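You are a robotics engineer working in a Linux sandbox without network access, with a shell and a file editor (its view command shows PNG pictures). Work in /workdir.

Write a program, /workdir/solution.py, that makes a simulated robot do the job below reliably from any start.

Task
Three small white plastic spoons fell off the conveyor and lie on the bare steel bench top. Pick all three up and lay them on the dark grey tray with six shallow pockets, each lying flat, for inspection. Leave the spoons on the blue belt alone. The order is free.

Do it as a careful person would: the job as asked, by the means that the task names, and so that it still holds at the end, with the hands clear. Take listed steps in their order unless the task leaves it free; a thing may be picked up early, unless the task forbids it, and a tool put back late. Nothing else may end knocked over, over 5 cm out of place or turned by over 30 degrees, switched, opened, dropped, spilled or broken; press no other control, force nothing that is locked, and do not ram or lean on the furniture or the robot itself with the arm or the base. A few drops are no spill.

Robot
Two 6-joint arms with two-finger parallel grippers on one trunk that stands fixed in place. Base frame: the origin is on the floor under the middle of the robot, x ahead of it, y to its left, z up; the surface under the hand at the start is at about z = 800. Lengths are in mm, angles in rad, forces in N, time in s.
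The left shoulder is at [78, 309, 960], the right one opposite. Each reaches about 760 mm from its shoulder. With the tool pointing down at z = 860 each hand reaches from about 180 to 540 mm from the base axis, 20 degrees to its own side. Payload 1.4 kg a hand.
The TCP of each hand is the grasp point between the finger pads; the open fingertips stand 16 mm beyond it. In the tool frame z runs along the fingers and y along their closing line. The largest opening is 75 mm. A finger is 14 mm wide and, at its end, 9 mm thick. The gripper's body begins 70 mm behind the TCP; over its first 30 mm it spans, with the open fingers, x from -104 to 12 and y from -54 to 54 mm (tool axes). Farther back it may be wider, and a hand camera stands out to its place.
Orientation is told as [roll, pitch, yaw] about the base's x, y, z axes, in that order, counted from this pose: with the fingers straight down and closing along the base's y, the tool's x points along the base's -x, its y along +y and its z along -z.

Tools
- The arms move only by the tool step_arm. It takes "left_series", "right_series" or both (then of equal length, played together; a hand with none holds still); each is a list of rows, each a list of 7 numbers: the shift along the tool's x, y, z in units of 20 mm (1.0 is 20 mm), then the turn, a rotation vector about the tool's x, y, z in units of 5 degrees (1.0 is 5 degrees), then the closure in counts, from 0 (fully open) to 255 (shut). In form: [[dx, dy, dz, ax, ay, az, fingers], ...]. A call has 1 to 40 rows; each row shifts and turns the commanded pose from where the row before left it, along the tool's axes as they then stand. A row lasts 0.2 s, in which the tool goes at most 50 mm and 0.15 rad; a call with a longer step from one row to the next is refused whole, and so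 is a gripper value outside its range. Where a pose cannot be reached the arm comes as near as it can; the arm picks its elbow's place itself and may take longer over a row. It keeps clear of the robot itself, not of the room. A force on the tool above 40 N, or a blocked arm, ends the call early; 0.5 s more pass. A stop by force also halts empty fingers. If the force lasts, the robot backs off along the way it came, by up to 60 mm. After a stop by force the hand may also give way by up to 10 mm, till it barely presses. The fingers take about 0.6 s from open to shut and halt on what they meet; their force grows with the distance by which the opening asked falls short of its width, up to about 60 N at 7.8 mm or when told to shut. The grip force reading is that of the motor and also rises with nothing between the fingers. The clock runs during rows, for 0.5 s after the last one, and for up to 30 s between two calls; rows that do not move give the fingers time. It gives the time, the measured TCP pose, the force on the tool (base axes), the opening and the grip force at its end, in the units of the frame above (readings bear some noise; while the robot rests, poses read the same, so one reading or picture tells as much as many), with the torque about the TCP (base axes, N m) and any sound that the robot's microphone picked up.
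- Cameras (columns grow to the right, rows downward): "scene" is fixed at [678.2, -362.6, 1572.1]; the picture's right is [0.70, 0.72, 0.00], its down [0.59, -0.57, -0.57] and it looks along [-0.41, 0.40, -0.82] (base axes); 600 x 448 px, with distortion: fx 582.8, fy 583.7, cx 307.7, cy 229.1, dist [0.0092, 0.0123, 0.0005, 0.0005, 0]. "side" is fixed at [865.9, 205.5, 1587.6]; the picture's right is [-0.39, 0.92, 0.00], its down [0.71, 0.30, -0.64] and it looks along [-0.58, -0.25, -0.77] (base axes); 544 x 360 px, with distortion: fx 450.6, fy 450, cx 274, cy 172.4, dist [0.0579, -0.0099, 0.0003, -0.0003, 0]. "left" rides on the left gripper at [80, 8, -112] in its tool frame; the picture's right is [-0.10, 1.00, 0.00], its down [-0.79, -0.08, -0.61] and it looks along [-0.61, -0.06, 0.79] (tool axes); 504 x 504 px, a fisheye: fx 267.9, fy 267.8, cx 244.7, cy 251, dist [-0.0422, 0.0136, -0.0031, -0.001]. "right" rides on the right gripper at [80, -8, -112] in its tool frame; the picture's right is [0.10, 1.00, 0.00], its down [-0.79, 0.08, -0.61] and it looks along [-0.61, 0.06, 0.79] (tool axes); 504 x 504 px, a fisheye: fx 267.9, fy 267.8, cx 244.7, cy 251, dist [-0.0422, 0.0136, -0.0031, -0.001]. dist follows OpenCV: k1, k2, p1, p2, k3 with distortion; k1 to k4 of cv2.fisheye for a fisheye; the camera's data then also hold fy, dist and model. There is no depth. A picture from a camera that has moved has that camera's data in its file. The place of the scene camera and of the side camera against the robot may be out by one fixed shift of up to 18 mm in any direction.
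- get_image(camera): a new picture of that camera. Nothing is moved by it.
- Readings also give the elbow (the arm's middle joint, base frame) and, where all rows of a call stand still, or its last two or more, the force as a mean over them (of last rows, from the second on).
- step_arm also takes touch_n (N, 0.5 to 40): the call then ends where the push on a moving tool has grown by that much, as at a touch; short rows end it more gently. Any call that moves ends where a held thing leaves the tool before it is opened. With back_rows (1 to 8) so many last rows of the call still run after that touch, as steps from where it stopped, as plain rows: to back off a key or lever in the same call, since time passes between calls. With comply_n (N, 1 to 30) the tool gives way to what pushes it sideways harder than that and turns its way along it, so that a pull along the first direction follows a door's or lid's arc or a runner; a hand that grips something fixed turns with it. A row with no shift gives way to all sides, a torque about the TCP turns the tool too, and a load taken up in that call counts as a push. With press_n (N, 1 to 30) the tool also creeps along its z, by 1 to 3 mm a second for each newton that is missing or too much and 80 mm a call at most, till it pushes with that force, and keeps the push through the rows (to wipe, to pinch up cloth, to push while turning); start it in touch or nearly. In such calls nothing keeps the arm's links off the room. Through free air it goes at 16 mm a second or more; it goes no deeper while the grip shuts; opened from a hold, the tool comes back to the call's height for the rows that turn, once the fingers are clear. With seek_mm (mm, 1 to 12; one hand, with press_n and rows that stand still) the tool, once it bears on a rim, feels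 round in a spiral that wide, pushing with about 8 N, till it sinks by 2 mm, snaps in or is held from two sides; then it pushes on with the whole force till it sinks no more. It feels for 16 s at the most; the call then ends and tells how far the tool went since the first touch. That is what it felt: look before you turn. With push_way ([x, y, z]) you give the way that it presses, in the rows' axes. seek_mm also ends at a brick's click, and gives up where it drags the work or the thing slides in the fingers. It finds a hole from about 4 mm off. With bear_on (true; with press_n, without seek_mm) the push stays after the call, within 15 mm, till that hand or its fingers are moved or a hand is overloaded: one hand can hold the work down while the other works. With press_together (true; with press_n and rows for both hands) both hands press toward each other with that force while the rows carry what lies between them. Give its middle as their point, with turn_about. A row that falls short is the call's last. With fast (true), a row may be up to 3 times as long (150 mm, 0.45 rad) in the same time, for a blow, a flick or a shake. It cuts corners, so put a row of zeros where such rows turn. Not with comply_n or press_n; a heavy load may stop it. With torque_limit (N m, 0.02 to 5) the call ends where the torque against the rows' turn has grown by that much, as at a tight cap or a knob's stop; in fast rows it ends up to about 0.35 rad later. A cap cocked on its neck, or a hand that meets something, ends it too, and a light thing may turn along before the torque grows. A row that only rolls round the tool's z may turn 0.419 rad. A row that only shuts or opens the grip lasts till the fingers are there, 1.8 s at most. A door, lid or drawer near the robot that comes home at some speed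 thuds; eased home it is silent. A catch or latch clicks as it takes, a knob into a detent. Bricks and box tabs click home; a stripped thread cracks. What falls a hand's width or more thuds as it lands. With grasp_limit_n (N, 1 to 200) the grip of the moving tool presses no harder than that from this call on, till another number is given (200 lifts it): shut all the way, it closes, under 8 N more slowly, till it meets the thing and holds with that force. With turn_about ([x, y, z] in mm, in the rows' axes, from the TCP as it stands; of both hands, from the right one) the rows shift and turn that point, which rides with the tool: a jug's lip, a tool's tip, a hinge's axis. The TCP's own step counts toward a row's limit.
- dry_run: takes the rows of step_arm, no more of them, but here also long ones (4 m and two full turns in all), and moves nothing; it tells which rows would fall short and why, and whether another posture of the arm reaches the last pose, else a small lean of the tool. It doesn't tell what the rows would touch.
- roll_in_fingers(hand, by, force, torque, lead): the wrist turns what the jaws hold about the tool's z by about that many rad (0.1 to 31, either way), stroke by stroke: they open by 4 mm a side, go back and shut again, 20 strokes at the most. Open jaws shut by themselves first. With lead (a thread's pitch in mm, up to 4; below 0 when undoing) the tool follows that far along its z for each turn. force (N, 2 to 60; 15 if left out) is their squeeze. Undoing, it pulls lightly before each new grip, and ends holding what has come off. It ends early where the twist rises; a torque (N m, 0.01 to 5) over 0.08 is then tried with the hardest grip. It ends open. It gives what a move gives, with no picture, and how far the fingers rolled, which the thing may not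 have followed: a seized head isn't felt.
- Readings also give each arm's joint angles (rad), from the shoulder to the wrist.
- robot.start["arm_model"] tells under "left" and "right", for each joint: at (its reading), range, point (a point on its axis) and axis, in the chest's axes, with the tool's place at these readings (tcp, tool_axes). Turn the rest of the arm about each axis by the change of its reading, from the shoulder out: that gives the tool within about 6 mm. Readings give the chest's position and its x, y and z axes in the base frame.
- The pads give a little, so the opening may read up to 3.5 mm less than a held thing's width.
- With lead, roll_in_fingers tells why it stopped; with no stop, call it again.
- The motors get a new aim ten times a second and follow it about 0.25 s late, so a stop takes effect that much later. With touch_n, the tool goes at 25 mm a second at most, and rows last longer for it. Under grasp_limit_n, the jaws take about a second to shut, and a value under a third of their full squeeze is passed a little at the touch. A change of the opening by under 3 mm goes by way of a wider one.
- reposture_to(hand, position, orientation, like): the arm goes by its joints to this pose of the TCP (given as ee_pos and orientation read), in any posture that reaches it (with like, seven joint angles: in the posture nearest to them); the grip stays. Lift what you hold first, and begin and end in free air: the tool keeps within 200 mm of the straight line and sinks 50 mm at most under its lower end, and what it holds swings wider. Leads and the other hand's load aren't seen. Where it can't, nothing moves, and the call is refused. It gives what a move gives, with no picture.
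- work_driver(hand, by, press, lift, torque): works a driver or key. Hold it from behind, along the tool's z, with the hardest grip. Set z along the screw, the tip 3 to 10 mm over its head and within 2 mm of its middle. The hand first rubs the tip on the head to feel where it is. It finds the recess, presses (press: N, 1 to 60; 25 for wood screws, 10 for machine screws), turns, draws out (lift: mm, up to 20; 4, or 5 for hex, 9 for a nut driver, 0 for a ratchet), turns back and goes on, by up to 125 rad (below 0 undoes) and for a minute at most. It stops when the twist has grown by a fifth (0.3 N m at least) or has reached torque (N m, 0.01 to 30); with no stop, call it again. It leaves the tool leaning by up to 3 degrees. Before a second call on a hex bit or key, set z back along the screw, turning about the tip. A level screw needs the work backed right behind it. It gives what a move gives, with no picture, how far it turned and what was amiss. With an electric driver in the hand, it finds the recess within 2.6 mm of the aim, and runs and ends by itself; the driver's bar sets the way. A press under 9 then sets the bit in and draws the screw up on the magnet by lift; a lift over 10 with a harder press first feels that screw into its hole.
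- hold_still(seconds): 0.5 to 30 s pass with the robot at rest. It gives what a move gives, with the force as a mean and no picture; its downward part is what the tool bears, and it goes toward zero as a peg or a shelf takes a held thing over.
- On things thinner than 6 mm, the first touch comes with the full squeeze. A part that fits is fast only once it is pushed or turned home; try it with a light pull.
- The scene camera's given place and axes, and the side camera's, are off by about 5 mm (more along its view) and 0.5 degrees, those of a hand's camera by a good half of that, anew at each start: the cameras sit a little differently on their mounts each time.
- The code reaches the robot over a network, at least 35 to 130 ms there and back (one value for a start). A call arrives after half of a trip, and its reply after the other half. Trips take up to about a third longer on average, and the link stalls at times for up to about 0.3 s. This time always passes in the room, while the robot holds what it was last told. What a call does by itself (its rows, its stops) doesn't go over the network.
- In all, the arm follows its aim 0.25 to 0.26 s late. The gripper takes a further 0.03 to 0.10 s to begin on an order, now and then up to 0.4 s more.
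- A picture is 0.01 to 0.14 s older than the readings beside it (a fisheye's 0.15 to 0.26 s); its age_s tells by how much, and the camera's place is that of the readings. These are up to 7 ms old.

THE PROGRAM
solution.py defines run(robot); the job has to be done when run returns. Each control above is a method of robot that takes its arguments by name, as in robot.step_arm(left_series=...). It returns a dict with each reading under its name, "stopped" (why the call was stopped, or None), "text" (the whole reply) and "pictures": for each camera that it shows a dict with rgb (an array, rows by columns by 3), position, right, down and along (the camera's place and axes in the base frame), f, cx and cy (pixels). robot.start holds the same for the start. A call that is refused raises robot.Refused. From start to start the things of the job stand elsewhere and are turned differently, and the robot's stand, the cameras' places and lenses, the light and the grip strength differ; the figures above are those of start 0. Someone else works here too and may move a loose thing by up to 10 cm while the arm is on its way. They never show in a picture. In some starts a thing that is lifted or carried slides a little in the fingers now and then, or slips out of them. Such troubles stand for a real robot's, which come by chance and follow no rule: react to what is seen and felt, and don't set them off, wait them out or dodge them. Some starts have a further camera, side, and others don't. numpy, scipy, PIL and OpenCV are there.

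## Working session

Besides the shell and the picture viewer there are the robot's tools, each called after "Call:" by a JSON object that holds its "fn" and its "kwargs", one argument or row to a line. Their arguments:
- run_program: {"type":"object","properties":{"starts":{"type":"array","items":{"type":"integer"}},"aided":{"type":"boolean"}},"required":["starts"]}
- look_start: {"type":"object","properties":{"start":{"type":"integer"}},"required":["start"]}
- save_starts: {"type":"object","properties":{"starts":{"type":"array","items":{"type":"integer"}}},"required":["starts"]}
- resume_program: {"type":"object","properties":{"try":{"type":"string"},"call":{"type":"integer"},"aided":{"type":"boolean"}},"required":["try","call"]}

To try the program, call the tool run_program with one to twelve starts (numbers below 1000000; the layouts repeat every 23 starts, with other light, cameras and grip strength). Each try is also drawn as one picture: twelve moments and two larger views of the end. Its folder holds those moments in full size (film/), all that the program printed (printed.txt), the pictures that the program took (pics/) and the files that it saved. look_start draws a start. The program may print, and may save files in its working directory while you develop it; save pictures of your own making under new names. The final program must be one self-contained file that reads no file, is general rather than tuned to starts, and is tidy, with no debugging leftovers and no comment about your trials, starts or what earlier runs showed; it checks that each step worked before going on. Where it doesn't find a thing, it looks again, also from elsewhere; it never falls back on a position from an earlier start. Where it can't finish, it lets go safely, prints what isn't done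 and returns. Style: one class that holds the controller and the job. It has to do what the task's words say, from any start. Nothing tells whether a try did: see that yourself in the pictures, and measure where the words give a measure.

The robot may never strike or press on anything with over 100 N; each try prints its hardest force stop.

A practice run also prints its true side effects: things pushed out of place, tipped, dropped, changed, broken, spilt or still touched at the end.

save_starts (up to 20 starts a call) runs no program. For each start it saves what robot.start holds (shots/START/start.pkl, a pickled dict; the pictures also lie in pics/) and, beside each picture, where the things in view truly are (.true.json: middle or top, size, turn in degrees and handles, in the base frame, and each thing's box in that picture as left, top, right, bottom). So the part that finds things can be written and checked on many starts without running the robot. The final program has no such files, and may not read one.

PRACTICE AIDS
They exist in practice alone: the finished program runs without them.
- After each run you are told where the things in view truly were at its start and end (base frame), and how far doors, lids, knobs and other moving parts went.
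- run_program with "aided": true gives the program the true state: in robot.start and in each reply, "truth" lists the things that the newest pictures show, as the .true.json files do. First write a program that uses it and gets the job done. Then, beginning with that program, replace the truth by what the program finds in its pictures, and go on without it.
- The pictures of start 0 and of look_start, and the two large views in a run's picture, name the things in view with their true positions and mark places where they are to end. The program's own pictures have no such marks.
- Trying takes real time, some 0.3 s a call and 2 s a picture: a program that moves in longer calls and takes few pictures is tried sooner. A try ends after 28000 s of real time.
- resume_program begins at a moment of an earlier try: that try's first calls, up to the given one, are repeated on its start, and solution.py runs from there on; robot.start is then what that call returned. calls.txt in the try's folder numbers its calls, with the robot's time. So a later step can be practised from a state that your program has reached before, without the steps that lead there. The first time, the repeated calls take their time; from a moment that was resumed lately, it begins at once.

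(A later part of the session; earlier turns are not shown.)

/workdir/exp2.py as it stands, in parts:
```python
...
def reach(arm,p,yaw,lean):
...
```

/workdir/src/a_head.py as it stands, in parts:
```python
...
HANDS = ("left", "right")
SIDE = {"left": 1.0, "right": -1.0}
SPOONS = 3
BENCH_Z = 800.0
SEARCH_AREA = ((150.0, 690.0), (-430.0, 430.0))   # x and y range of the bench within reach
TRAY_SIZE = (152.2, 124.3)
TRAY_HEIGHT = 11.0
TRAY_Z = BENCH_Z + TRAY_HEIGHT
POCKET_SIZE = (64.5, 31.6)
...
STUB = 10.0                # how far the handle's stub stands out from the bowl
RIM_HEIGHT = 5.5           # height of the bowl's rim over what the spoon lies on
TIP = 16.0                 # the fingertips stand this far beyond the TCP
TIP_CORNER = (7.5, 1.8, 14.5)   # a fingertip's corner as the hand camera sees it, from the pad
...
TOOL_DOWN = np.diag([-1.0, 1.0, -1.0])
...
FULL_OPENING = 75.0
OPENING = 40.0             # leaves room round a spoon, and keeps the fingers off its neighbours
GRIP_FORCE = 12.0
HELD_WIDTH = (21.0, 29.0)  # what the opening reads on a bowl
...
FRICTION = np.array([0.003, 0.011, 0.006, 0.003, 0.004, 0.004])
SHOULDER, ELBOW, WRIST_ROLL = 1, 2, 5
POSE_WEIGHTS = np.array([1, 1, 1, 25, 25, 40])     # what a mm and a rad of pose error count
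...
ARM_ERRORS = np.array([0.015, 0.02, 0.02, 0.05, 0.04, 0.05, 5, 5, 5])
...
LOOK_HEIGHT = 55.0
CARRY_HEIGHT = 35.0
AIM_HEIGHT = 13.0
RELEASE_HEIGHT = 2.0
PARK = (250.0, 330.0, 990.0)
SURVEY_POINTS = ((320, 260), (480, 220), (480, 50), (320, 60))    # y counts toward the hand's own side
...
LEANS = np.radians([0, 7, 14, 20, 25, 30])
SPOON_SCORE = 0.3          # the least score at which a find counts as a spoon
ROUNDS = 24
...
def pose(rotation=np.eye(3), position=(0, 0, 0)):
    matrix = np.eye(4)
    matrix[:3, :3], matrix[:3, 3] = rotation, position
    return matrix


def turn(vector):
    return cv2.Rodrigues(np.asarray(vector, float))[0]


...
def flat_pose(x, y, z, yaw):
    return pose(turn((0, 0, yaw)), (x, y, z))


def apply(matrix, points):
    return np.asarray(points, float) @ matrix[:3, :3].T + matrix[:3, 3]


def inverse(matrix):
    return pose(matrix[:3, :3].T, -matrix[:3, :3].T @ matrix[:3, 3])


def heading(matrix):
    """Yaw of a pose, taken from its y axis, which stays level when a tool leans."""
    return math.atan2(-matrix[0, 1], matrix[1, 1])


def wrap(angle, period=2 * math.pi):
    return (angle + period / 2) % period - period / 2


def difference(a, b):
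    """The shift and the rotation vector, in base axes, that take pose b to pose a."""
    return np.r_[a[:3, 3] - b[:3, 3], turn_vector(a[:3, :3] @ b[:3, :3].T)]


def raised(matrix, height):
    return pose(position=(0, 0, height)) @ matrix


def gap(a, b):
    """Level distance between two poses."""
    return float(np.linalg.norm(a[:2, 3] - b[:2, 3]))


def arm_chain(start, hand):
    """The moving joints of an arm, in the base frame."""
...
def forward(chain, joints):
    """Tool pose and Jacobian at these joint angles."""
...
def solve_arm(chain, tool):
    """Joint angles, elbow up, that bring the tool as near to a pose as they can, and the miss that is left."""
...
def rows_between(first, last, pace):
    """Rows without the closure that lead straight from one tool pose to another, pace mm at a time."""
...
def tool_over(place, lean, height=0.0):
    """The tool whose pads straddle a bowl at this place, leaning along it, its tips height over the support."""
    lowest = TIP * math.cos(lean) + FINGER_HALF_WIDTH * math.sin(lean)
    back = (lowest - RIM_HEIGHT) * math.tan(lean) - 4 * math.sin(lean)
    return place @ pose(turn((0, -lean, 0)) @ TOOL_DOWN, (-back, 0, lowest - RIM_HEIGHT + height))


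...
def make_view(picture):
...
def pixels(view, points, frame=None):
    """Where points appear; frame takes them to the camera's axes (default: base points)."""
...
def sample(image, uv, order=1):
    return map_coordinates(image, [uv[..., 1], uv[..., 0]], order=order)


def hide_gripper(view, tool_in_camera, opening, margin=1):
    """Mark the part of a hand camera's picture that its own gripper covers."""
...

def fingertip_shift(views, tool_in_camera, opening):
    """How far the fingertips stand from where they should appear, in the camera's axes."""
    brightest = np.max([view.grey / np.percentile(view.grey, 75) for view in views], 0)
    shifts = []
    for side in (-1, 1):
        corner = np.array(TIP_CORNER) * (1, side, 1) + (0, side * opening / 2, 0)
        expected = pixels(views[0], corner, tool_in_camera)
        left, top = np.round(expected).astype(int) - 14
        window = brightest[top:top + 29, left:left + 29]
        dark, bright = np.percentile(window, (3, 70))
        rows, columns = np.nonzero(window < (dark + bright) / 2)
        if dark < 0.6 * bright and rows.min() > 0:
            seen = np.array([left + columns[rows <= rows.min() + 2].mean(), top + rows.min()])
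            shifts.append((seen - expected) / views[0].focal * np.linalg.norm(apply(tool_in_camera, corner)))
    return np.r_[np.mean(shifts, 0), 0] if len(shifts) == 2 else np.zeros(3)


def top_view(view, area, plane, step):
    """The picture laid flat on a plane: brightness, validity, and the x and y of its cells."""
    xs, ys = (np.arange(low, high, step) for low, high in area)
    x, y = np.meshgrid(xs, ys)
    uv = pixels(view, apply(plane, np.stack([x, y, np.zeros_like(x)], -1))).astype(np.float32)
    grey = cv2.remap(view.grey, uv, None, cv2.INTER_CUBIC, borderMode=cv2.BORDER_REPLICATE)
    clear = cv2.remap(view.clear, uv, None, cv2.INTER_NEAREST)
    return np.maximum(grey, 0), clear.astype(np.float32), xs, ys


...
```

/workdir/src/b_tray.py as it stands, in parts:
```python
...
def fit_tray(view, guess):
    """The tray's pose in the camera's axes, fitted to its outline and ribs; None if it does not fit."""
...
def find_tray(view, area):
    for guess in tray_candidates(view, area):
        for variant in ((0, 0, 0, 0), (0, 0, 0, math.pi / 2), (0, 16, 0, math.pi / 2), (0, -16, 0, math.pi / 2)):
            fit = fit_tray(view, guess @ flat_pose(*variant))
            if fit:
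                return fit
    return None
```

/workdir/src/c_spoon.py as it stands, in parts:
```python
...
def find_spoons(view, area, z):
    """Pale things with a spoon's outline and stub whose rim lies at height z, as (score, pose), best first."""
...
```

View /workdir/v/a.png

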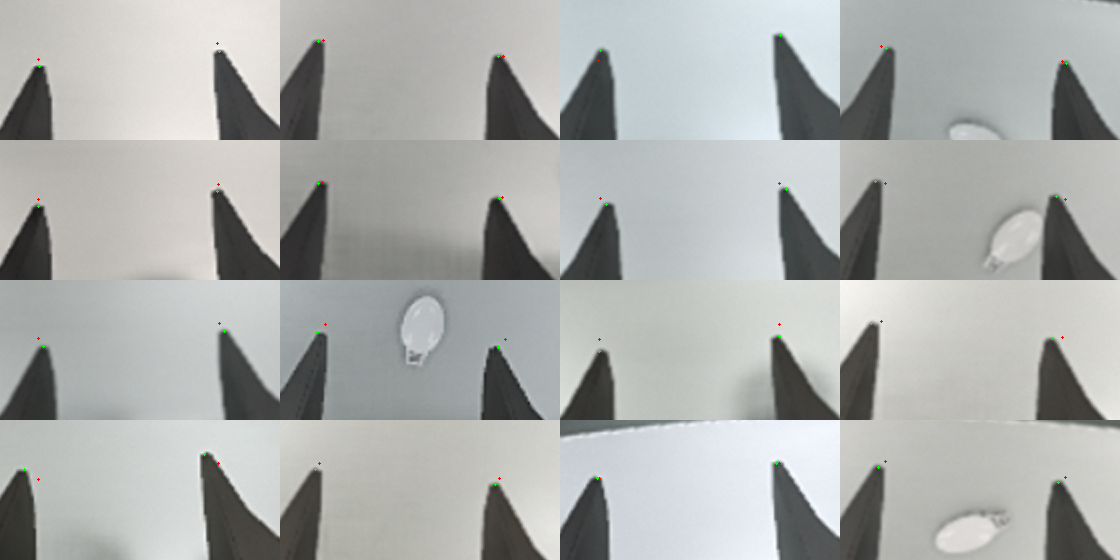

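```bash
cd /workdir; python - <<'EOF'
s=open('src/a_head.py').read()
old=s[s.index('def fingertip_shift'):s.index('def top_view')]
new='''def fingertip_shift(view, tool_in_camera, opening):
    """How far the fingertips stand from where they should appear, in the camera's axes; None if unclear."""
    shifts = []
    for side in (-1, 1):
        corner = np.array(TIP_CORNER) * (1, side, 1) + (0, side * opening / 2, 0)
        expected = pixels(view, corner, tool_in_camera)
        left, top = np.round(expected).astype(int) - 15
        window = view.grey[top:top + 35, left:left + 31]
        dark, bright = np.percentile(window, (3, 70))
        rows, columns = np.nonzero(window <= (dark + bright) / 2)
        if dark > 0.55 * bright or rows.min() == 0:
            return None
        seen = np.array([left + columns[rows <= rows.min() + 2].mean(), top + rows.min()])
        shifts.append((seen - expected) / view.focal * np.linalg.norm(apply(tool_in_camera, corner)))
    return np.r_[np.mean(shifts, 0), 0] if np.linalg.norm(shifts[0] - shifts[1]) < 2.5 else None


'''
open('src/a_head.py','w').write(s.replace(old,new))
EOF
cat > src/d_job.py <<'EOF'


# ---------------------------------------------------------------- the job

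class SpoonJob:
    """Finds the tray and the spoons with the hand cameras, and moves the spoons one at a time."""

    def __init__(self, robot):
        self.robot, self.reading = robot, robot.start
        self.arms = {hand: SimpleNamespace(
            chain=arm_chain(robot.start, hand),
            errors=np.zeros(9),       # six joint offsets and a shift, learnt from views of the tray
            mount=np.eye(4),          # the camera's true place on the hand against its given one
            direction=np.zeros(6),    # the way each joint moved last
            opening=OPENING, parked=False) for hand in HANDS}
        self.sightings = []           # views in which the tray was measured
        self.tray = None              # pose of the middle of the tray's top
        self.seated = []              # pockets in which a spoon lies flat
        self.blocked = []             # pockets that anything lies in or over
        self.loose = []               # spoons that still have to be moved

    # ------------------------------------------------------------ where the hands are

    def joints(self, hand):
        return np.array(self.reading[f"{hand}_joint angles"])[self.arms[hand].chain.used]

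    def read_pose(self, hand):
        rotation = Rotation.from_euler("xyz", self.reading[f"{hand}_orientation"]).as_matrix()
        return pose(rotation @ TOOL_DOWN, self.reading[f"{hand}_ee_pos"])

    def correction(self, hand, joints):
        """Takes a pose as it is read at these joint angles to where it truly is."""
        chain, errors = self.arms[hand].chain, self.arms[hand].errors
        return pose(position=errors[6:]) @ forward(chain, joints + errors[:6])[0] @ inverse(forward(chain, joints)[0])

    def tool(self, hand):
        return self.correction(hand, self.joints(hand)) @ self.read_pose(hand)

    def joints_for(self, hand, tool):
        """The joint readings at which the tool truly has this pose, and whether it is in easy reach."""
        arm = self.arms[hand]
        joints, miss = solve_arm(arm.chain, pose(position=-arm.errors[6:]) @ tool)
        joints = joints - arm.errors[:6]
        spare = np.minimum(joints - arm.chain.limits[:, 0], arm.chain.limits[:, 1] - joints)
        return joints, miss < 1 and spare.min() > 0.06 and spare[ELBOW] > 0.18

    def holding(self, hand):
        return self.arms[hand].opening == 0 and HELD_WIDTH[0] < self.reading[f"{hand}_grip_width"] < HELD_WIDTH[1]

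    # ------------------------------------------------------------ moving

    def play(self, hand, rows, **limits):
        """Play rows with the fingers as they were last told; True unless the call was stopped."""
        closure = round(255 * (1 - self.arms[hand].opening / FULL_OPENING))
        for first in range(0, len(rows), 40):
            series = [row + [closure] for row in rows[first:first + 40]]
            self.reading = self.robot.step_arm(**{f"{hand}_series": series}, **limits)
            if self.reading["stopped"]:
                return False
        return True

    def set_fingers(self, hand, opening):
        self.arms[hand].opening = opening
        self.play(hand, [[0.0] * 6] * 3, grasp_limit_n=GRIP_FORCE)

    def drive(self, hand, change, pace=30.0, **limits):
        """Change the joint angles along a straight path of the tool, allowing for the joints' friction."""
        arm, joints = self.arms[hand], self.joints(hand)
        direction = np.where(abs(change) > 0.0015, np.sign(change), arm.direction)
        first = forward(arm.chain, joints + FRICTION * arm.direction)[0]
        last = forward(arm.chain, joints + change + FRICTION * direction)[0]
        done = self.play(hand, rows_between(first, last, pace), **limits)
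        arm.direction, arm.parked = direction * done, False
        return done

    def go(self, hand, tool, pace=30.0, **limits):
        """Move straight to a pose; False if something holds the hand up."""
        for _ in range(3):
            before = self.tool(hand)
            done = self.drive(hand, self.joints_for(hand, tool)[0] - self.joints(hand), pace, **limits)
            if done and np.linalg.norm(difference(tool, self.tool(hand))[:3]) < 7:
                return True
            if np.linalg.norm(difference(before, self.tool(hand))[:3]) < 2:
                break
        return False

    def trim(self, hand, error):
        """Take out a small pose error without the shoulder, which sticks too much for that."""
        slope = forward(self.arms[hand].chain, self.joints(hand))[1] * POSE_WEIGHTS[:, None]
        slope[:, SHOULDER] = 0
        change = np.linalg.solve(slope.T @ slope + 20 * np.eye(6), slope.T @ (error * POSE_WEIGHTS))
        self.drive(hand, change, pace=6.0)

    def settle(self, hand, tool, tolerance):
        for _ in range(6):
            error = difference(tool, self.tool(hand))
            if np.linalg.norm(error[:3]) < tolerance and abs(error[5]) < 0.03:
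                break
            self.trim(hand, error)

    def rise(self, hand, z):
        """Lift the TCP straight up to z, if it is lower."""
        tool = self.tool(hand)
        if tool[2, 3] < z - 6:
            self.go(hand, raised(tool, z - tool[2, 3]), pace=15.0)

    def travel(self, hand, tool, height=LOOK_HEIGHT):
        """Go to a pose with the fingertips at least height over the bench, the other hand out of the way."""
        for other in HANDS:
            if other != hand:
                self.park(other)
        self.rise(hand, BENCH_Z + TIP + height)
        return self.go(hand, tool)

    def park(self, hand):
        if not self.arms[hand].parked:
            self.rise(hand, BENCH_Z + TIP + 80)
            self.go(hand, pose(TOOL_DOWN, np.array(PARK) * (1, SIDE[hand], 1)), pace=40.0)
            self.arms[hand].parked = True

    def touch_down(self, hand, tool):
        """Lower the fingers in short steps till they rest on something; gives how far over the pose that is."""
        heights = []
        for _ in range(16):
            error = difference(tool, self.tool(hand))
            heights.append(-error[2])
            if heights[-1] < -7 or (len(heights) > 2 and heights[-3] - heights[-1] < 0.7):
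                break
            error[2] = -max(1.5, min(4.0, heights[-1] - 2))
            self.trim(hand, error)
        self.trim(hand, np.array([0, 0, 0.5, 0, 0, 0]))
        return heights[-1]

    # ------------------------------------------------------------ looking

    def look(self, hand):
        """A picture from a hand at rest; the tray is measured in it where it shows."""
        for _ in range(6):
            before = self.read_pose(hand)
            self.reading = self.robot.hold_still(seconds=0.5)
            if np.linalg.norm(difference(before, self.read_pose(hand)) * POSE_WEIGHTS) < 0.6:
                break
        view = make_view(self.robot.get_image(camera=hand)["pictures"][hand])
        view.hand, view.joints, view.given = hand, self.joints(hand), view.pose
        view.tool = inverse(view.given) @ self.read_pose(hand)
        view.opening = self.reading[f"{hand}_grip_width"]
        hide_gripper(view, inverse(self.arms[hand].mount) @ view.tool, view.opening, 4)
        return self.located(view)

    def located(self, view):
        view.pose = self.correction(view.hand, view.joints) @ view.given @ self.arms[view.hand].mount
        return view

    def measure_tray(self, view, search=True):
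        """Fit the tray where it was, or else wherever it is in the view, and learn from it."""
        fit = self.tray is not None and fit_tray(view, self.tray)
        if not fit and search:
            fit = find_tray(view, SEARCH_AREA)
        if not fit:
            return False
        view.tray = fit
        if fit.quality > 0.8 and fit.edges > 100:
            self.sightings.append(view)
            self.calibrate()
        seen = self.located(view).pose @ fit.frame
        yaw = heading(seen)
        if self.tray is not None:
            yaw = heading(self.tray) + wrap(yaw - heading(self.tray), math.pi)
        self.tray = flat_pose(*seen[:3, 3], yaw)
        return True

    def calibrate(self):
        """Find the arms' errors from the tray being level, of known height, and mostly where it was before."""
        spread = np.tile(ARM_ERRORS, 2)
        for outlier in (30, 15, 8, 4, 3, 3):
            errors = np.concatenate([self.arms[hand].errors for hand in HANDS])
            terms, earlier = [], []
            for view in self.sightings:
                arm, column = self.arms[view.hand], 9 * HANDS.index(view.hand)
                tool, jacobian = forward(arm.chain, view.joints + arm.errors[:6])
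                tray = self.located(view).pose @ view.tray.frame
                slope = np.zeros((6, 18))
                slope[:, column:column + 6] = jacobian
                slope[:3, column:column + 6] += np.cross(jacobian[3:].T, tray[:3, 3] - tool[:3, 3]).T
                slope[:3, column + 6:column + 9] = np.eye(3)
                state = np.r_[tray[:3, 3] - (0, 0, TRAY_Z), -tray[1, 2], tray[0, 2], heading(tray)]
                far = max(np.linalg.norm(view.tray.frame[:3, 3]) / 220, 1)
                noise = np.array([1.5, 1.5, far, 0.006, 0.006, 0.01]) * far
                terms.append((state[2:5] / noise[2:5], slope[2:5] / noise[2:5, None]))
                for other_state, other_slope, other_noise in earlier[-3:]:
                    change, both = state - other_state, 1.5 * np.hypot(noise, other_noise)
                    change[5] = wrap(change[5], math.pi)
                    terms.append(((change / both)[[0, 1, 5]], ((slope - other_slope) / both[:, None])[[0, 1, 5]]))
                earlier.append((state, slope, noise))
            normal, gradient = np.diag(spread ** -2), errors / spread ** 2
            for miss, slope in terms:
                weight = 1 / (1 + miss @ miss / outlier ** 2) ** 2
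                normal, gradient = normal + weight * slope.T @ slope, gradient + weight * slope.T @ miss
            for hand, values in zip(HANDS, np.split(errors - np.linalg.solve(normal, gradient), 2)):
                self.arms[hand].errors = values

    def view_of(self, hand, point, distance, swing=0.0):
        """A picture that shows a point from this distance, clear of the fingers; None if out of reach."""
        base = self.arms[hand].chain.points[0]
        yaw = math.atan2(point[1] - base[1], point[0] - base[0]) + swing * SIDE[hand]
        sight = np.array([80.0, 0, -112]) + distance * np.array([-0.17, 0, 0.985])
        for lean in np.radians([0, 10, 20, 30, 40]):
            rotation = turn((0, 0, yaw)) @ turn((0, -lean, 0)) @ TOOL_DOWN
            tool = pose(rotation, (point[0], point[1], BENCH_Z) - rotation @ sight)
            if self.joints_for(hand, tool)[1]:
                self.travel(hand, tool, 80)
                return self.look(hand)
        return None

    def note_spoons(self, view, centre, radius):
        """Bring the list of loose spoons on the bench up to date round a point."""
        area = [(max(low, middle - radius), min(high, middle + radius)) for (low, high), middle in zip(SEARCH_AREA, centre)]
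        for spoon in self.loose:
            outline = pixels(view, apply(spoon.pose, [(-30, 0, 0), (20, 0, 0), (0, 12, 0), (0, -12, 0)]))
            inside = all(low < value < high for (low, high), value in zip(area, spoon.pose[:2, 3]))
            near = np.linalg.norm(spoon.pose[:3, 3] - view.pose[:3, 3]) < 240
            if inside and near and not spoon.on_tray and sample(view.clear, outline, 0).all():
                spoon.score = 0.0
        for score, place in find_spoons(view, area, BENCH_Z + RIM_HEIGHT):
            if score > SPOON_SCORE and not self.over_tray(place):
                self.note_spoon(view, score, place, on_tray=False)
        self.loose = [spoon for spoon in self.loose if spoon.score > 0]

    def note_spoon(self, view, score, place, on_tray):
        spoon = next((spoon for spoon in self.loose if gap(spoon.pose, place) < 25), None)
        if spoon is None:
            spoon = SimpleNamespace(score=0.0, tries=0)
            self.loose.append(spoon)
        if score > spoon.score - 0.05:
            spoon.pose, spoon.on_tray = place, on_tray
        spoon.score, spoon.view = max(score, spoon.score), view

    def over_tray(self, place, margin=0.0):
        if self.tray is None:
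            return False
        return bool((abs((inverse(self.tray) @ place)[:2, 3]) < np.array(TRAY_SIZE) / 2 + margin).all())

    def survey(self, swing):
        """Look over the bench and the tray with both hands."""
        views = []
        for hand in HANDS:
            own = []
            for x, y in SURVEY_POINTS:
                view = self.view_of(hand, (x, y * SIDE[hand]), 270, swing)
                if view:
                    self.measure_tray(view)
                    own.append((view, (x, y * SIDE[hand])))
            shifts = [fingertip_shift(view, view.tool, view.opening) for view, _ in own]
            shifts = [shift for shift in shifts if shift is not None]
            if shifts:
                self.arms[hand].mount = pose(position=-np.median(shifts, 0))
            for distance, turned in ((230, swing + 0.8), (230, swing - 0.5)):
                view = self.tray is not None and self.view_of(hand, self.tray[:2, 3], distance, turned)
                if view:
                    self.measure_tray(view)
            views += own
        for view, point in views:
            self.note_spoons(self.located(view), point, 190)

    def inspect_tray(self, hand):
        """See which pockets hold a spoon that lies flat, and whether one lies askew on the tray."""
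        for looker, swing in ((hand, 0.0), (hand, 0.6), (HANDS[hand == "left"], 0.0)):
            view = self.view_of(looker, self.tray[:2, 3], 240, swing)
            if view and self.measure_tray(view):
                corners = apply(self.tray, np.c_[POCKETS * (1.7, 1.3), np.zeros(6)])
                if sample(view.clear, pixels(view, corners), 0).all():
                    break
        else:
            return False
        self.seated, self.blocked = [], []
        for spoon in self.loose:
            spoon.score *= not spoon.on_tray
        area = [(middle - 100, middle + 100) for middle in self.tray[:2, 3]]
        for score, place in find_spoons(view, area, self.tray[2, 3] - 0.5):
            if score < SPOON_SCORE or not self.over_tray(place):
                continue
            outline = apply(inverse(self.tray) @ place, [(21, 0, 0), (-31, 4, 0), (-31, -4, 0), (0, 13, 0), (0, -13, 0)])
            beyond = (abs(outline[:, None, :2] - POCKETS) - np.array(POCKET_SIZE) / 2).max(2)
            self.blocked += np.flatnonzero(beyond.min(0) < 0).tolist()
            if beyond.max(0).min() < 1.2:
                self.seated.append(int(beyond.max(0).argmin()))
            else:
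                self.note_spoon(view, score, place, on_tray=True)
        self.loose = [spoon for spoon in self.loose if spoon.score > 0]
        return True

    # ------------------------------------------------------------ planning

    def pocket(self, index):
        """Pose of the middle of a pocket, at the height of the rim of a spoon that lies on the ribs."""
        return self.tray @ flat_pose(*POCKETS[index], RIM_HEIGHT, 0)

    def strain(self, hand, place, lean):
        """How awkward it is for a hand to work at a place with this lean; infinite if it cannot."""
        if abs(heading(place)) > 2.9:
            return math.inf
        for height in (0, LOOK_HEIGHT):
            joints, reached = self.joints_for(hand, tool_over(place, lean, height))
            if not reached:
                return math.inf
        return 2 * max(joints[ELBOW] - 2.5, 0) + 0.15 * joints[WRIST_ROLL] ** 2

    def best_pocket(self, hand, lean):
        """The easiest free pocket for a hand, as (strain, pocket, turn of the hand against the tray)."""
        options = [(self.strain(hand, self.pocket(index) @ flat_pose(0, 0, 0, turned), lean), index, turned)
                   for index in range(len(POCKETS)) if index not in self.blocked for turned in (0, math.pi)]
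        return min(options, default=(math.inf, None, 0))

    def plan(self):
        """Of the likeliest spoons, the one that leaves the least choice, with a hand and a grip for it."""
        likeliest = sorted(self.loose, key=lambda spoon: 0.08 * spoon.tries - spoon.score)[:SPOONS - len(self.seated)]
        pockets = {(hand, lean): self.best_pocket(hand, lean) for hand in HANDS for lean in LEANS}
        plans = []
        for spoon in likeliest:
            options = []
            for hand in HANDS:
                for turned in (0, math.pi, 0.35, -0.35, math.pi + 0.35, math.pi - 0.35):
                    place = spoon.pose @ flat_pose(0, 0, 0, turned)
                    cost, lean = min((3 * lean + pockets[hand, lean][0] + self.strain(hand, place, lean), lean)
                                     for lean in LEANS)
                    if cost < math.inf:
                        options.append(SimpleNamespace(cost=cost + 4 * abs(math.sin(turned)), spoon=spoon,
                                                       hand=hand, turned=turned, lean=lean))
            if options:
                options.sort(key=lambda option: option.cost)
                plans.append(options[spoon.tries // 2 % len(options)])
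        return max(plans, key=lambda plan: plan.cost - plan.spoon.tries, default=None)

    # ------------------------------------------------------------ picking and laying

    def pick(self, plan):
        """Take a spoon by its bowl; gives its pose in the tool's axes, or None."""
        hand, spoon = plan.hand, plan.spoon

        def grip(height):
            return tool_over(spoon.pose @ flat_pose(0, 0, 0, plan.turned), plan.lean, height)

        self.travel(hand, grip(LOOK_HEIGHT))
        planned = spoon.pose
        view = self.look(hand)
        self.note_spoons(view, spoon.pose[:2, 3], 130)
        if not any(spoon is other for other in self.loose) or abs(wrap(heading(spoon.pose) - heading(planned))) > 0.4:
            return None
        spoon.tries += 1
        self.go(hand, grip(AIM_HEIGHT + 3), pace=5.0, touch_n=14)
        for _ in range(3):
            self.settle(hand, grip(AIM_HEIGHT), 1.5)
            score, place = match_spoon(self.look(hand), spoon.pose, 9, 0.4)
            if score < SPOON_SCORE:
                return None
            spoon.pose = place
            if gap(grip(0), self.tool(hand)) < 4:
                break
        height = self.touch_down(hand, grip(0))
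        score, place = match_spoon(self.look(hand), spoon.pose, 6, 0.2)
        if score < SPOON_SCORE or height > 4.5:
            return None
        spoon.pose = place
        offset = (inverse(grip(0)) @ self.tool(hand))[:2, 3]
        if abs(offset).max() > 5:
            return None
        self.set_fingers(hand, 0)
        if not self.holding(hand):
            self.set_fingers(hand, OPENING)
            return None
        self.loose = [other for other in self.loose if other is not spoon]
        tool = self.tool(hand)
        along = (inverse(tool) @ spoon.pose)[:3, 3] * (1, 0, 1)
        yaw = heading(tool) + math.pi * (math.cos(plan.turned) < 0)
        return inverse(tool) @ flat_pose(*apply(tool, along), yaw)

    def lay(self, hand, lean, held):
        """Carry the held spoon to a free pocket and let it go just over the ribs."""
        _, index, turned = self.best_pocket(hand, lean)
        backward = held[0, 0] > 0

        def aim(height):
            place = self.pocket(index) @ flat_pose(0, 0, height, turned + math.pi * backward)
            return place @ flat_pose(STUB / 2, 0, 0, 0) @ inverse(held)

        self.travel(hand, aim(CARRY_HEIGHT - TRAY_HEIGHT), CARRY_HEIGHT)
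        low = False
        for _ in range(8):
            if not self.holding(hand):
                return False
            view = self.look(hand)
            score, place = match_spoon(view, self.tool(hand) @ held, 6, 0.3)
            if score > SPOON_SCORE:
                held = inverse(self.tool(hand)) @ place
            if not self.measure_tray(view):
                return False
            miss = (inverse(aim(RELEASE_HEIGHT) @ held) @ self.tool(hand) @ held)
            if low and (abs(miss[:3, 3]) < (2.5, 1.3, 1.5)).all() and abs(heading(miss)) < 0.07:
                self.set_fingers(hand, OPENING)
                return True
            if not low:
                self.go(hand, aim(RELEASE_HEIGHT + 7), pace=5.0, touch_n=14)
            self.settle(hand, aim(RELEASE_HEIGHT), 0.9)
            low = True
        return False

    def work(self):
        self.survey(0.0)
        self.inspect_tray("right")
        for _ in range(ROUNDS):
            if len(self.seated) >= SPOONS:
                break
            plan = self.plan()
            if plan is None:
                break
            held = self.pick(plan)
            if held is None:
                continue
            if not self.lay(plan.hand, plan.lean, held):
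                self.set_fingers(plan.hand, OPENING)
            self.inspect_tray(plan.hand)
        for hand in HANDS:
            self.park(hand)
        print(f"{len(self.seated)} of {SPOONS} spoons lie in pockets.")


def run(robot):
    SpoonJob(robot).work()
EOF
cat > src/z_dev.py <<'EOF'


# ======== development tail: logging only
import pickle, time, functools
np.set_printoptions(precision=2, suppress=True, linewidth=200)
_LOG = []
_JOB = []
class _Proxy:
    def __init__(s, r): s._r = r; s.start = r.start; s.Refused = r.Refused; s.n = 0; _LOG.append(('start', r.start))
    def __getattr__(s, name):
        f = getattr(s._r, name)
        def g(**k):
            o = f(**k); s.n += 1
            _LOG.append((name, {a: b for a, b in o.items() if a != 'text'}))
            if o.get('stopped'): print('   STOP', s.n, o['stopped'][:150])
            if 'sound' in o.get('text', '') or 'thud' in o.get('text', ''): print('   SOUND', s.n, [l for l in o['text'].split('\n') if 'sound' in l or 'thud' in l])
            return o
        return g
def _p(m): return '(%.1f %.1f %.1f %.0f)' % (*m[:3, 3], math.degrees(heading(m)))
def _wrap(name, show):
    if not hasattr(SpoonJob, name): return
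    f = getattr(SpoonJob, name)
    def g(self, *a, **k):
        n = self.robot.n; t = time.process_time()
        o = f(self, *a, **k)
        try: txt = show(self, o, *a, **k)
        except Exception as e: txt = 'ERR %r' % e
        if txt: print('[%d-%d t%.0f cpu%.1f] %s %s' % (n, self.robot.n, self.reading['clock'], time.process_time() - t, name, txt))
        return o
    setattr(SpoonJob, name, g)
def _loose(j): return ' '.join('%s%.2f/%d%s' % (_p(s.pose), s.score, s.tries, 'T' * s.on_tray) for s in j.loose)
def _err(j, h, tool): e = difference(tool, j.tool(h)); return '%s %s deg' % (e[:3].round(1), np.degrees(e[3:]).round(1))
_wrap('measure_tray', lambda j, o, v, *a, **k: '%s %s' % (v.hand, 'q%.2f n%d d%.0f %s tilt %s' % (v.tray.quality, v.tray.edges, np.linalg.norm(v.tray.frame[:3, 3]), _p(j.tray), np.degrees((v.pose @ v.tray.frame)[:2, 2]).round(1)) if o else 'none'))
_wrap('survey', lambda j, o, *a: _loose(j) + ''.join('\n     %s %s %s mount %s' % (h, np.degrees(j.arms[h].errors[:6]).round(1), j.arms[h].errors[6:].round(1), j.arms[h].mount[:3, 3].round(1)) for h in HANDS))
_wrap('note_spoons', lambda j, o, *a, **k: _loose(j))
_wrap('inspect_tray', lambda j, o, *a: '%s seated %s blocked %s %s' % (o, j.seated, j.blocked, _loose(j)))
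_wrap('plan', lambda j, o: o and '%s %s turned %.2f lean %.0f cost %.2f' % (o.hand, _p(o.spoon.pose), o.turned, math.degrees(o.lean), o.cost) or 'none')
_wrap('go', lambda j, o, h, t, *a, **k: '' if o else 'FAILED %s %s %s' % (h, _p(t), _err(j, h, t)))
_wrap('settle', lambda j, o, h, t, *a, **k: _err(j, h, t) + ' F %s' % j.reading[h + '_ft_force'])
_wrap('touch_down', lambda j, o, h, t, *a, **k: 'h %.1f ' % o + _err(j, h, t) + ' F %s' % j.reading[h + '_ft_force'])
_wrap('set_fingers', lambda j, o, h, w: '%s %s -> %s f %s at %s' % (h, w, j.reading[h + '_grip_width'], j.reading[h + '_grasp_force'], _p(j.tool(h))))
_wrap('pick', lambda j, o, *a: 'none' if o is None else str(o if isinstance(o, bool) else o[:3, 3].round(1)))
_wrap('lay', lambda j, o, *a: str(o))
_match = match_spoon
def match_spoon(view, guess, *a, **k):
    o = _match(view, guess, *a, **k)
    if a or k: print('     match %.2f %s moved %s' % (o[0], _p(o[1]), _p(inverse(guess) @ o[1])))
    return o
_look = SpoonJob.look
def _look2(self, hand, *a, **k):
    v = _look(self, hand, *a, **k); _LOG.append(('view', dict(n=self.robot.n, hand=hand, pose=v.pose, tool=self.tool(hand), tray=self.tray, mount=self.arms[hand].mount))); return v
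SpoonJob.look = _look2
_run = run
def run(robot):
    try: _run(_Proxy(robot))
    finally: pickle.dump(_LOG, open('log.pkl', 'wb'))
EOF
cat > build.sh <<'EOF'
#!/bin/bash
cd /workdir
if [ "$1" = final ]; then cat src/[a-d]_*.py > solution.py; else cat src/[a-d]_*.py src/z_dev.py > solution.py; fi
python -c "import ast;ast.parse(open('solution.py').read())" && wc -l solution.py
EOF
chmod +x build.sh; ./build.sh
```

```text
959 solution.py
```

Call:
{"fn": "run_program", "kwargs": {
  "starts": [9],
  "aided": true
}}

```text
start 9: the program ran to its end; ended at 708 s after 521 calls; force stops 0; side effects: none; picture: runs/007_start9/film.png
truly, at the start (base frame, mm): plastic spoon middle [400.0, 232.0, 803.0], turned 168.0 degrees; sample tray middle [377.0, -71.0, 805.0], turned 88.0 degrees; plastic spoon middle [455.0, -257.0, 803.0], turned -62.0 degrees; plastic spoon middle [391.0, -315.0, 803.0], turned -61.0 degrees; scrap cup middle [625.0, -485.0, 828.0], turned -90.0 degrees; catch tray middle [704.0, -171.0, 825.0], turned -90.0 degrees; sample cup middle [591.0, 300.0, 828.0], turned -90.0 degrees
truly, at the end (base frame, mm): plastic spoon middle [377.0, -35.0, 808.0], turned 88.0 degrees; sample tray middle [377.0, -71.0, 805.0], turned 88.0 degrees; plastic spoon middle [340.0, -33.0, 808.0], turned 90.0 degrees; plastic spoon middle [370.0, -408.0, 803.0], turned -68.0 degrees; tare key middle [578.0, 407.0, 836.0], slid to -0.0 (shut 0.0, open 2.0); sample cup middle [591.0, 300.0, 828.0], turned -90.0 degrees; scrap cup middle [625.0, -485.0, 828.0], turned -90.0 degrees; bench scale middle [646.0, 450.0, 821.0], turned -90.0 degrees
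truly, parts that move: tare key slides from 0 (shut) to 2 (open) mm: -0 at the start, -0 to -0 on the way, -0 at the end; encoder arm turns from 0 (shut) to 100 (open) degrees: -0 at the start, -0 to -0 on the way, -0 at the end; measuring wheel turns from 0 (shut) to 360 (open) degrees: -0 at the start, -0 to -0 on the way, -0 at the end; start button slides from 0 (shut) to 4 (open) mm: -0 at the start, -0 to -0 on the way, -0 at the end; speed dial turns from 0 (shut) to 120 (open) degrees: 0 at the start, 0 to 0 on the way, 0 at the end; stop button slides from 0 (shut) to 4 (open) mm: -0 at the start, -0 to -0 on the way, -0 at the end
ttle [ 0.4  0.9 -1.1] [0.7 0.6 0.2] deg F [2.9, -0.7, 0.7]
     match 0.35 (366.5 -88.3 810.9 -92) moved (0.0 0.0 0.0 -5)
[446-450 t608 cpu0.0] touch_down h 5.7 [-1.5 -0.3 -7.3] [ 1.2  0.9 -0.1] deg F [-7.0, 8.8, -1.2]
     match 0.36 (368.0 -86.1 810.9 -83) moved (-2.3 1.4 0.0 9)
[430-452 t610 cpu2.4] pick none
[452-452 t610 cpu2.4] plan right (316.1 19.7 805.5 101) turned 0.00 lean 0 cost 0.20
[458-458 t624 cpu1.5] note_spoons (366.5 -88.3 810.9 -92)0.36/15T
[452-458 t624 cpu1.6] pick none
[458-458 t624 cpu2.5] plan right (366.5 -88.3 810.9 -92) turned 3.14 lean 0 cost 0.21
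[462-462 t632 cpu1.6] note_spoons (366.5 -88.3 810.9 -92)0.36/15T (288.9 -92.2 805.5 -177)0.31/0
[463-464 t637 cpu0.0] settle [-0.8 -0.2 -0.1] [-0.5  0.8 -0.1] deg F [0.1, 1.1, 2.5]
     match 0.35 (366.2 -78.9 810.9 -91) moved (-9.4 -0.7 0.0 1)
[466-467 t640 cpu0.0] settle [-0.3  0.3  0.9] [-1.3  1.2  0. ] deg F [-3.9, -2.4, 0.2]
     match 0.35 (364.9 -77.1 810.9 -91) moved (-1.7 -1.3 0.0 -0)
[469-473 t645 cpu0.0] touch_down h 7.7 [ 0.3  1.1 -7.9] [-1.7  2.3 -0.2] deg F [0.4, -0.5, 2.9]
     match 0.35 (365.3 -76.7 810.9 -89) moved (-0.5 0.4 0.0 2)
[458-475 t646 cpu2.3] pick none
[475-475 t646 cpu2.3] plan right (288.9 -92.2 805.5 -177) turned 3.14 lean 0 cost 0.15
[480-480 t656 cpu1.6] note_spoons (364.9 -77.1 810.9 -91)0.36/16T
[475-480 t656 cpu1.7] pick none
[480-480 t656 cpu2.5] plan left (364.9 -77.1 810.9 -91) turned 0.00 lean 7 cost 0.49
[485-485 t668 cpu1.7] note_spoons (364.9 -77.1 810.9 -91)0.36/16T
   STOP 486 stopped in row 6 (left hand): the force on the tool changed by as much as was asked; the commanded pose now lies on the row's line, as far along as th
   STOP 487 stopped in row 2 (left hand): the force on the tool changed by as much as was asked; the commanded pose now lies on the row's line, as far along as th
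[488-494 t680 cpu0.1] settle [-0.3 -0.4  1.9] [-0.1 -0.1 -0.1] deg F [2.1, -2.7, 1.7]
     match 0.36 (366.2 -82.1 810.9 -91) moved (4.9 1.4 0.0 -0)
[496-502 t688 cpu0.0] settle [-0.6  0.4 -3.6] [0.9 0.7 0.1] deg F [-3.2, 3.4, -1.0]
     match 0.37 (365.1 -87.3 810.9 -91) moved (5.3 -0.9 0.0 1)
[504-510 t695 cpu0.0] settle [-0.2 -1.  -0.5] [1.4 0.8 0.3] deg F [-4.4, 4.4, -0.5]
     match 0.34 (368.3 -86.2 810.9 -86) moved (-1.2 3.2 0.0 5)
[512-516 t700 cpu0.0] touch_down h 6.1 [ 0.2 -0.2 -6.8] [ 2.4  1.6 -0.1] deg F [-4.6, 5.1, 1.1]
     match 0.33 (366.4 -85.5 810.9 -91) moved (-0.8 -1.9 0.0 -5)
[480-519 t702 cpu2.8] pick none
2 of 3 spoons lie in pockets.
```

```bash
cd /workdir; grep -v "^\[.*note_spoons" runs/007_start9/printed.txt | head -90 | cut -c1-190; wc -l src/*
```

```text
[4-4 t5 cpu1.0] measure_tray left q0.94 n254 d444 (366.7 -71.3 810.8 88) tilt [-0.1  0.1]
[8-8 t10 cpu0.2] measure_tray left q1.00 n105 d397 (366.7 -71.0 811.3 88) tilt [-0.1 -0.1]
[11-11 t14 cpu0.2] measure_tray left q1.00 n310 d297 (365.9 -70.3 811.0 88) tilt [-0.   0.3]
[14-14 t17 cpu0.2] measure_tray left q1.00 n166 d311 (365.1 -69.0 811.6 88) tilt [0.2 0.1]
[17-17 t21 cpu0.2] measure_tray left q0.99 n281 d222 (364.6 -70.7 811.5 88) tilt [0.3 0.4]
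[20-20 t25 cpu0.2] measure_tray left q0.99 n280 d217 (369.2 -66.8 811.8 89) tilt [0.2 0.3]
[24-24 t32 cpu0.2] measure_tray right q0.99 n274 d339 (366.4 -69.9 810.9 88) tilt [-0.1 -0.1]
[27-27 t35 cpu0.3] measure_tray right q1.00 n225 d301 (367.0 -70.2 810.6 88) tilt [-0.2 -0.2]
[30-30 t39 cpu0.2] measure_tray right q1.00 n220 d232 (367.5 -69.0 811.4 88) tilt [-0.1 -0.1]
[33-33 t42 cpu0.3] measure_tray right q1.00 n268 d265 (366.9 -69.7 811.4 88) tilt [ 0.1 -0. ]
[36-36 t46 cpu0.3] measure_tray right q0.99 n310 d214 (366.5 -68.7 811.4 88) tilt [ 0.2 -0.1]
[39-39 t50 cpu0.3] measure_tray right q0.97 n296 d215 (365.8 -69.7 811.6 88) tilt [-0.1 -0.2]
[0-39 t50 cpu19.3] survey (381.9 235.3 805.5 168)0.77/0 (384.6 -318.4 805.5 -61)0.58/0 (448.5 -259.9 805.5 -61)0.70/0
     left [0.1 0.4 0.4 2.2 1.4 0.3] [-0.5 -0.4  0.7] mount [ 0.7  0.4 -0. ]
     right [-0.   0.6 -0.3  2.6  0.3  1.2] [0.5 0.4 1.4] mount [ 2.1 -1.5 -0. ]
[42-42 t68 cpu0.3] measure_tray right q1.00 n310 d230 (366.9 -70.7 811.0 88) tilt [ 0.1 -0.1]
[39-42 t68 cpu1.1] inspect_tray True seated [] blocked [] (381.9 235.3 805.5 168)0.77/0 (384.6 -318.4 805.5 -61)0.58/0 (448.5 -259.9 805.5 -61)0.70/0
[42-42 t68 cpu6.3] plan right (448.5 -259.9 805.5 -61) turned 0.00 lean 0 cost 0.24
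[46-47 t85 cpu0.0] settle [ 0.9 -0.5  0.9] [0.1 0.4 0. ] deg F [3.0, 0.5, 0.7]
     match 0.80 (448.4 -258.2 805.5 -61) moved (-2.2 0.4 0.0 0)
[49-55 t91 cpu0.0] touch_down h 0.8 [ 1.  -0.9 -1.1] [ 0.1  1.  -0. ] deg F [-1.1, -1.4, 2.3]
     match 0.83 (448.5 -258.3 805.5 -61) moved (0.2 0.1 0.0 0)
[57-58 t95 cpu0.0] set_fingers right 0 -> 24.9 f 11.5 at (446.6 -257.8 816.9 -61)
[42-58 t95 cpu1.4] pick [-1.2 -0.  11.4]
     match 0.53 (330.1 -29.3 841.4 86) moved (-2.3 -0.6 -0.0 -2)
[62-62 t102 cpu0.2] measure_tray right q0.96 n245 d159 (366.3 -70.2 811.7 88) tilt [-0.1 -0.3]
[63-69 t110 cpu0.0] settle [ 0.1 -0.4 -0.7] [-0.1  0.3 -0.1] deg F [-1.8, -3.6, -0.2]
     match 0.82 (328.6 -26.6 819.8 90) moved (0.9 0.2 0.0 2)
[71-71 t111 cpu0.2] measure_tray right q0.95 n222 d138 (366.3 -70.9 811.6 88) tilt [-0.2 -0.3]
[71-72 t113 cpu0.0] set_fingers right 40.0 -> 40.1 f 0.1 at (328.5 -26.6 831.0 90)
[58-72 t113 cpu0.7] lay True
[76-76 t118 cpu0.2] measure_tray right q1.00 n276 d227 (366.4 -71.2 810.9 88) tilt [0.1 0.1]
[72-76 t118 cpu0.7] inspect_tray True seated [5] blocked [5] (381.9 235.3 805.5 168)0.77/0 (384.0 -319.2 805.5 -62)0.66/0
[76-76 t118 cpu2.5] plan right (384.0 -319.2 805.5 -62) turned 0.00 lean 0 cost 0.21
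[76-79 t126 cpu1.0] pick none
[79-79 t126 cpu1.8] plan left (381.9 235.3 805.5 168) turned 3.14 lean 0 cost 0.08
[85-91 t145 cpu0.0] settle [ 0.7 -0.4  0.2] [0.1 0.1 0.5] deg F [-3.1, 0.8, -0.5]
     match 0.64 (381.8 235.8 805.5 168) moved (0.2 -1.1 0.0 -1)
[93-101 t153 cpu0.1] touch_down h -1.3 [0.8 0.4 1.2] [0.3 1.9 0. ] deg F [-0.7, 0.5, 0.2]
     match 0.50 (381.8 235.9 805.5 173) moved (0.0 -0.1 0.0 5)
[103-104 t157 cpu0.0] set_fingers left 0 -> 25.2 f 12.3 at (381.9 236.0 814.8 -12)
[79-104 t157 cpu1.6] pick [ 0.4 -0.   9.3]
     match 0.80 (368.0 -29.0 842.8 88) moved (-0.6 -0.4 0.0 0)
[109-109 t164 cpu0.1] measure_tray left q0.95 n73 d194 (365.8 -68.9 811.8 88) tilt [-0.2 -0.2]
[110-116 t171 cpu0.0] settle [-0.6 -0.  -0.1] [-0.1 -0.4  0.2] deg F [-0.1, -0.6, -0.3]
     match 0.86 (367.5 -27.9 819.3 89) moved (-0.3 0.0 -0.0 1)
[118-118 t172 cpu0.1] measure_tray left q0.93 n71 d177 (367.3 -67.7 812.2 88) tilt [-0.2  0.1]
[118-119 t174 cpu0.0] set_fingers left 40.0 -> 40.0 f 0.2 at (367.2 -26.6 829.3 -92)
[104-119 t174 cpu0.6] lay True
[123-123 t179 cpu0.3] measure_tray left q1.00 n189 d230 (365.5 -69.9 811.4 88) tilt [0.1 0.3]
[119-123 t179 cpu1.2] inspect_tray True seated [5, 4] blocked [5, 4, 1, 4] (365.8 -87.6 810.9 -98)0.36/0T
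[123-123 t179 cpu2.4] plan right (365.8 -87.6 810.9 -98) turned 3.14 lean 0 cost 0.19
[129-130 t195 cpu0.0] settle [-0.4  0.7 -0.3] [-0.   0.2 -0. ] deg F [-0.4, -0.9, 1.1]
     match 0.34 (367.7 -82.6 810.9 -85) moved (-5.3 1.2 0.0 13)
[132-133 t198 cpu0.0] settle [ 0.5 -1.   0.6] [-0.  -0.5  0.2] deg F [0.3, 1.3, 1.0]
     match 0.32 (366.5 -77.0 810.9 -88) moved (-5.6 -0.7 0.0 -3)
[135-136 t200 cpu0.0] settle [0.1 0.6 0.9] [-0.4  0.4 -0.4] deg F [-0.7, -2.5, 0.2]
     match 0.32 (365.5 -76.1 810.9 -90) moved (-1.0 -0.9 0.0 -2)
[138-143 t206 cpu0.0] touch_down h 7.2 [-0.9  0.6 -7.3] [-1.7  1.7  0.1] deg F [-2.5, -2.0, 3.9]
     match 0.33 (370.2 -78.4 810.9 -82) moved (2.4 4.6 0.0 8)
[123-145 t208 cpu2.2] pick none
[145-145 t208 cpu2.1] plan right (365.5 -76.1 810.9 -90) turned 3.14 lean 0 cost 0.22
[152-153 t220 cpu0.0] settle [-0.1  1.1  0.4] [-0.1  0.1  0.3] deg F [-1.8, 0.1, 0.9]
     match 0.38 (367.4 -79.0 810.9 -89) moved (2.9 1.9 0.0 1)
[155-160 t226 cpu0.0] touch_down h 6.4 [-0.  -0.4 -6.5] [-0.9  0.9 -0.1] deg F [-6.0, -3.6, 3.6]
     match 0.31 (367.1 -79.1 810.9 -90) moved (0.1 -0.4 0.0 -1)
[145-162 t227 cpu1.7] pick none
[162-162 t227 cpu1.3] plan right (288.5 -81.2 805.5 -174) turned 3.14 lean 0 cost 0.15
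[162-167 t235 cpu1.1] pick none
[167-167 t235 cpu1.4] plan left (367.4 -79.0 810.9 -89) turned 0.00 lean 7 cost 0.48
   STOP 174 stopped in row 5 (left hand): the force on the tool changed by as much as was asked; the commanded pose now lies on the row's line, as far along as th
   STOP 175 stopped in row 3 (left hand): the force on the tool changed by as much as was asked; the commanded pose now lies on the row's line, as far along as th
   STOP 176 stopped in row 1 (left hand): the force on the tool changed by as much as was asked; the commanded pose now lies on the row's line, as far along as th
[173-176 t252 cpu0.0] go FAILED left (367.4 -78.1 838.1 -89) [-1.  -0.3 -4.8] [-0.2 -0.2 -0.2] deg
[176-182 t259 cpu0.0] settle [-0.2  0.7 -5.3] [-0.3 -0.2  0.4] deg F [-4.8, 6.2, -0.6]
     match 0.37 (364.9 -87.4 810.9 -91) moved (8.4 -2.7 0.0 -3)
[184-188 t264 cpu0.0] settle [0.3 0.1 0.3] [0.5 0.2 0.3] deg F [-6.0, 8.9, -1.3]
     match 0.35 (365.1 -87.4 810.9 -92) moved (-0.0 0.2 0.0 -1)
[190-195 t270 cpu0.0] touch_down h 5.8 [-0.7  0.6 -5.7] [ 1.1  0.8 -0.3] deg F [-5.2, 6.9, 1.0]
     match 0.34 (365.8 -82.6 810.9 -89) moved (-4.8 0.5 0.0 3)
[167-197 t271 cpu1.6] pick none
[197-197 t271 cpu1.4] plan right (314.7 18.9 805.5 109) turned 0.00 lean 0 cost 0.24
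[197-203 t284 cpu1.1] pick none
[203-203 t284 cpu1.7] plan left (365.1 -87.4 810.9 -92) turned 0.00 lean 7 cost 0.49
[205-208 t297 cpu0.0] go FAILED left (365.1 -86.5 877.1 -92) [ -2.7   3.5 -10.1] [ 1.8  1.3 -0.3] deg
   STOP 212 stopped in row 2 (left hand): the force on the tool changed by as much as was asked; the commanded pose now lies on the row's line, as far along as th
   STOP 213 stopped in row 3 (left hand): the force on the tool changed by as much as was asked; the commanded pose now lies on the row's line, as far along as th
   STOP 214 stopped in row 2 (left hand): the force on the tool changed by as much as was asked; the commanded pose now lies on the row's line, as far along as th
[211-214 t304 cpu0.0] go FAILED left (365.1 -86.5 838.1 -92) [ -1.7   2.1 -33.1] [ 1.1  0.9 -0.3] deg
[214-219 t310 cpu0.0] settle [1.3 0.3 0.6] [0.2 0.2 0.1] deg F [2.2, -3.2, -0.6]
  317 src/a_head.py
   93 src/b_tray.py
   65 src/c_spoon.py
  428 src/d_job.py
   56 src/z_dev.py
  959 total
```

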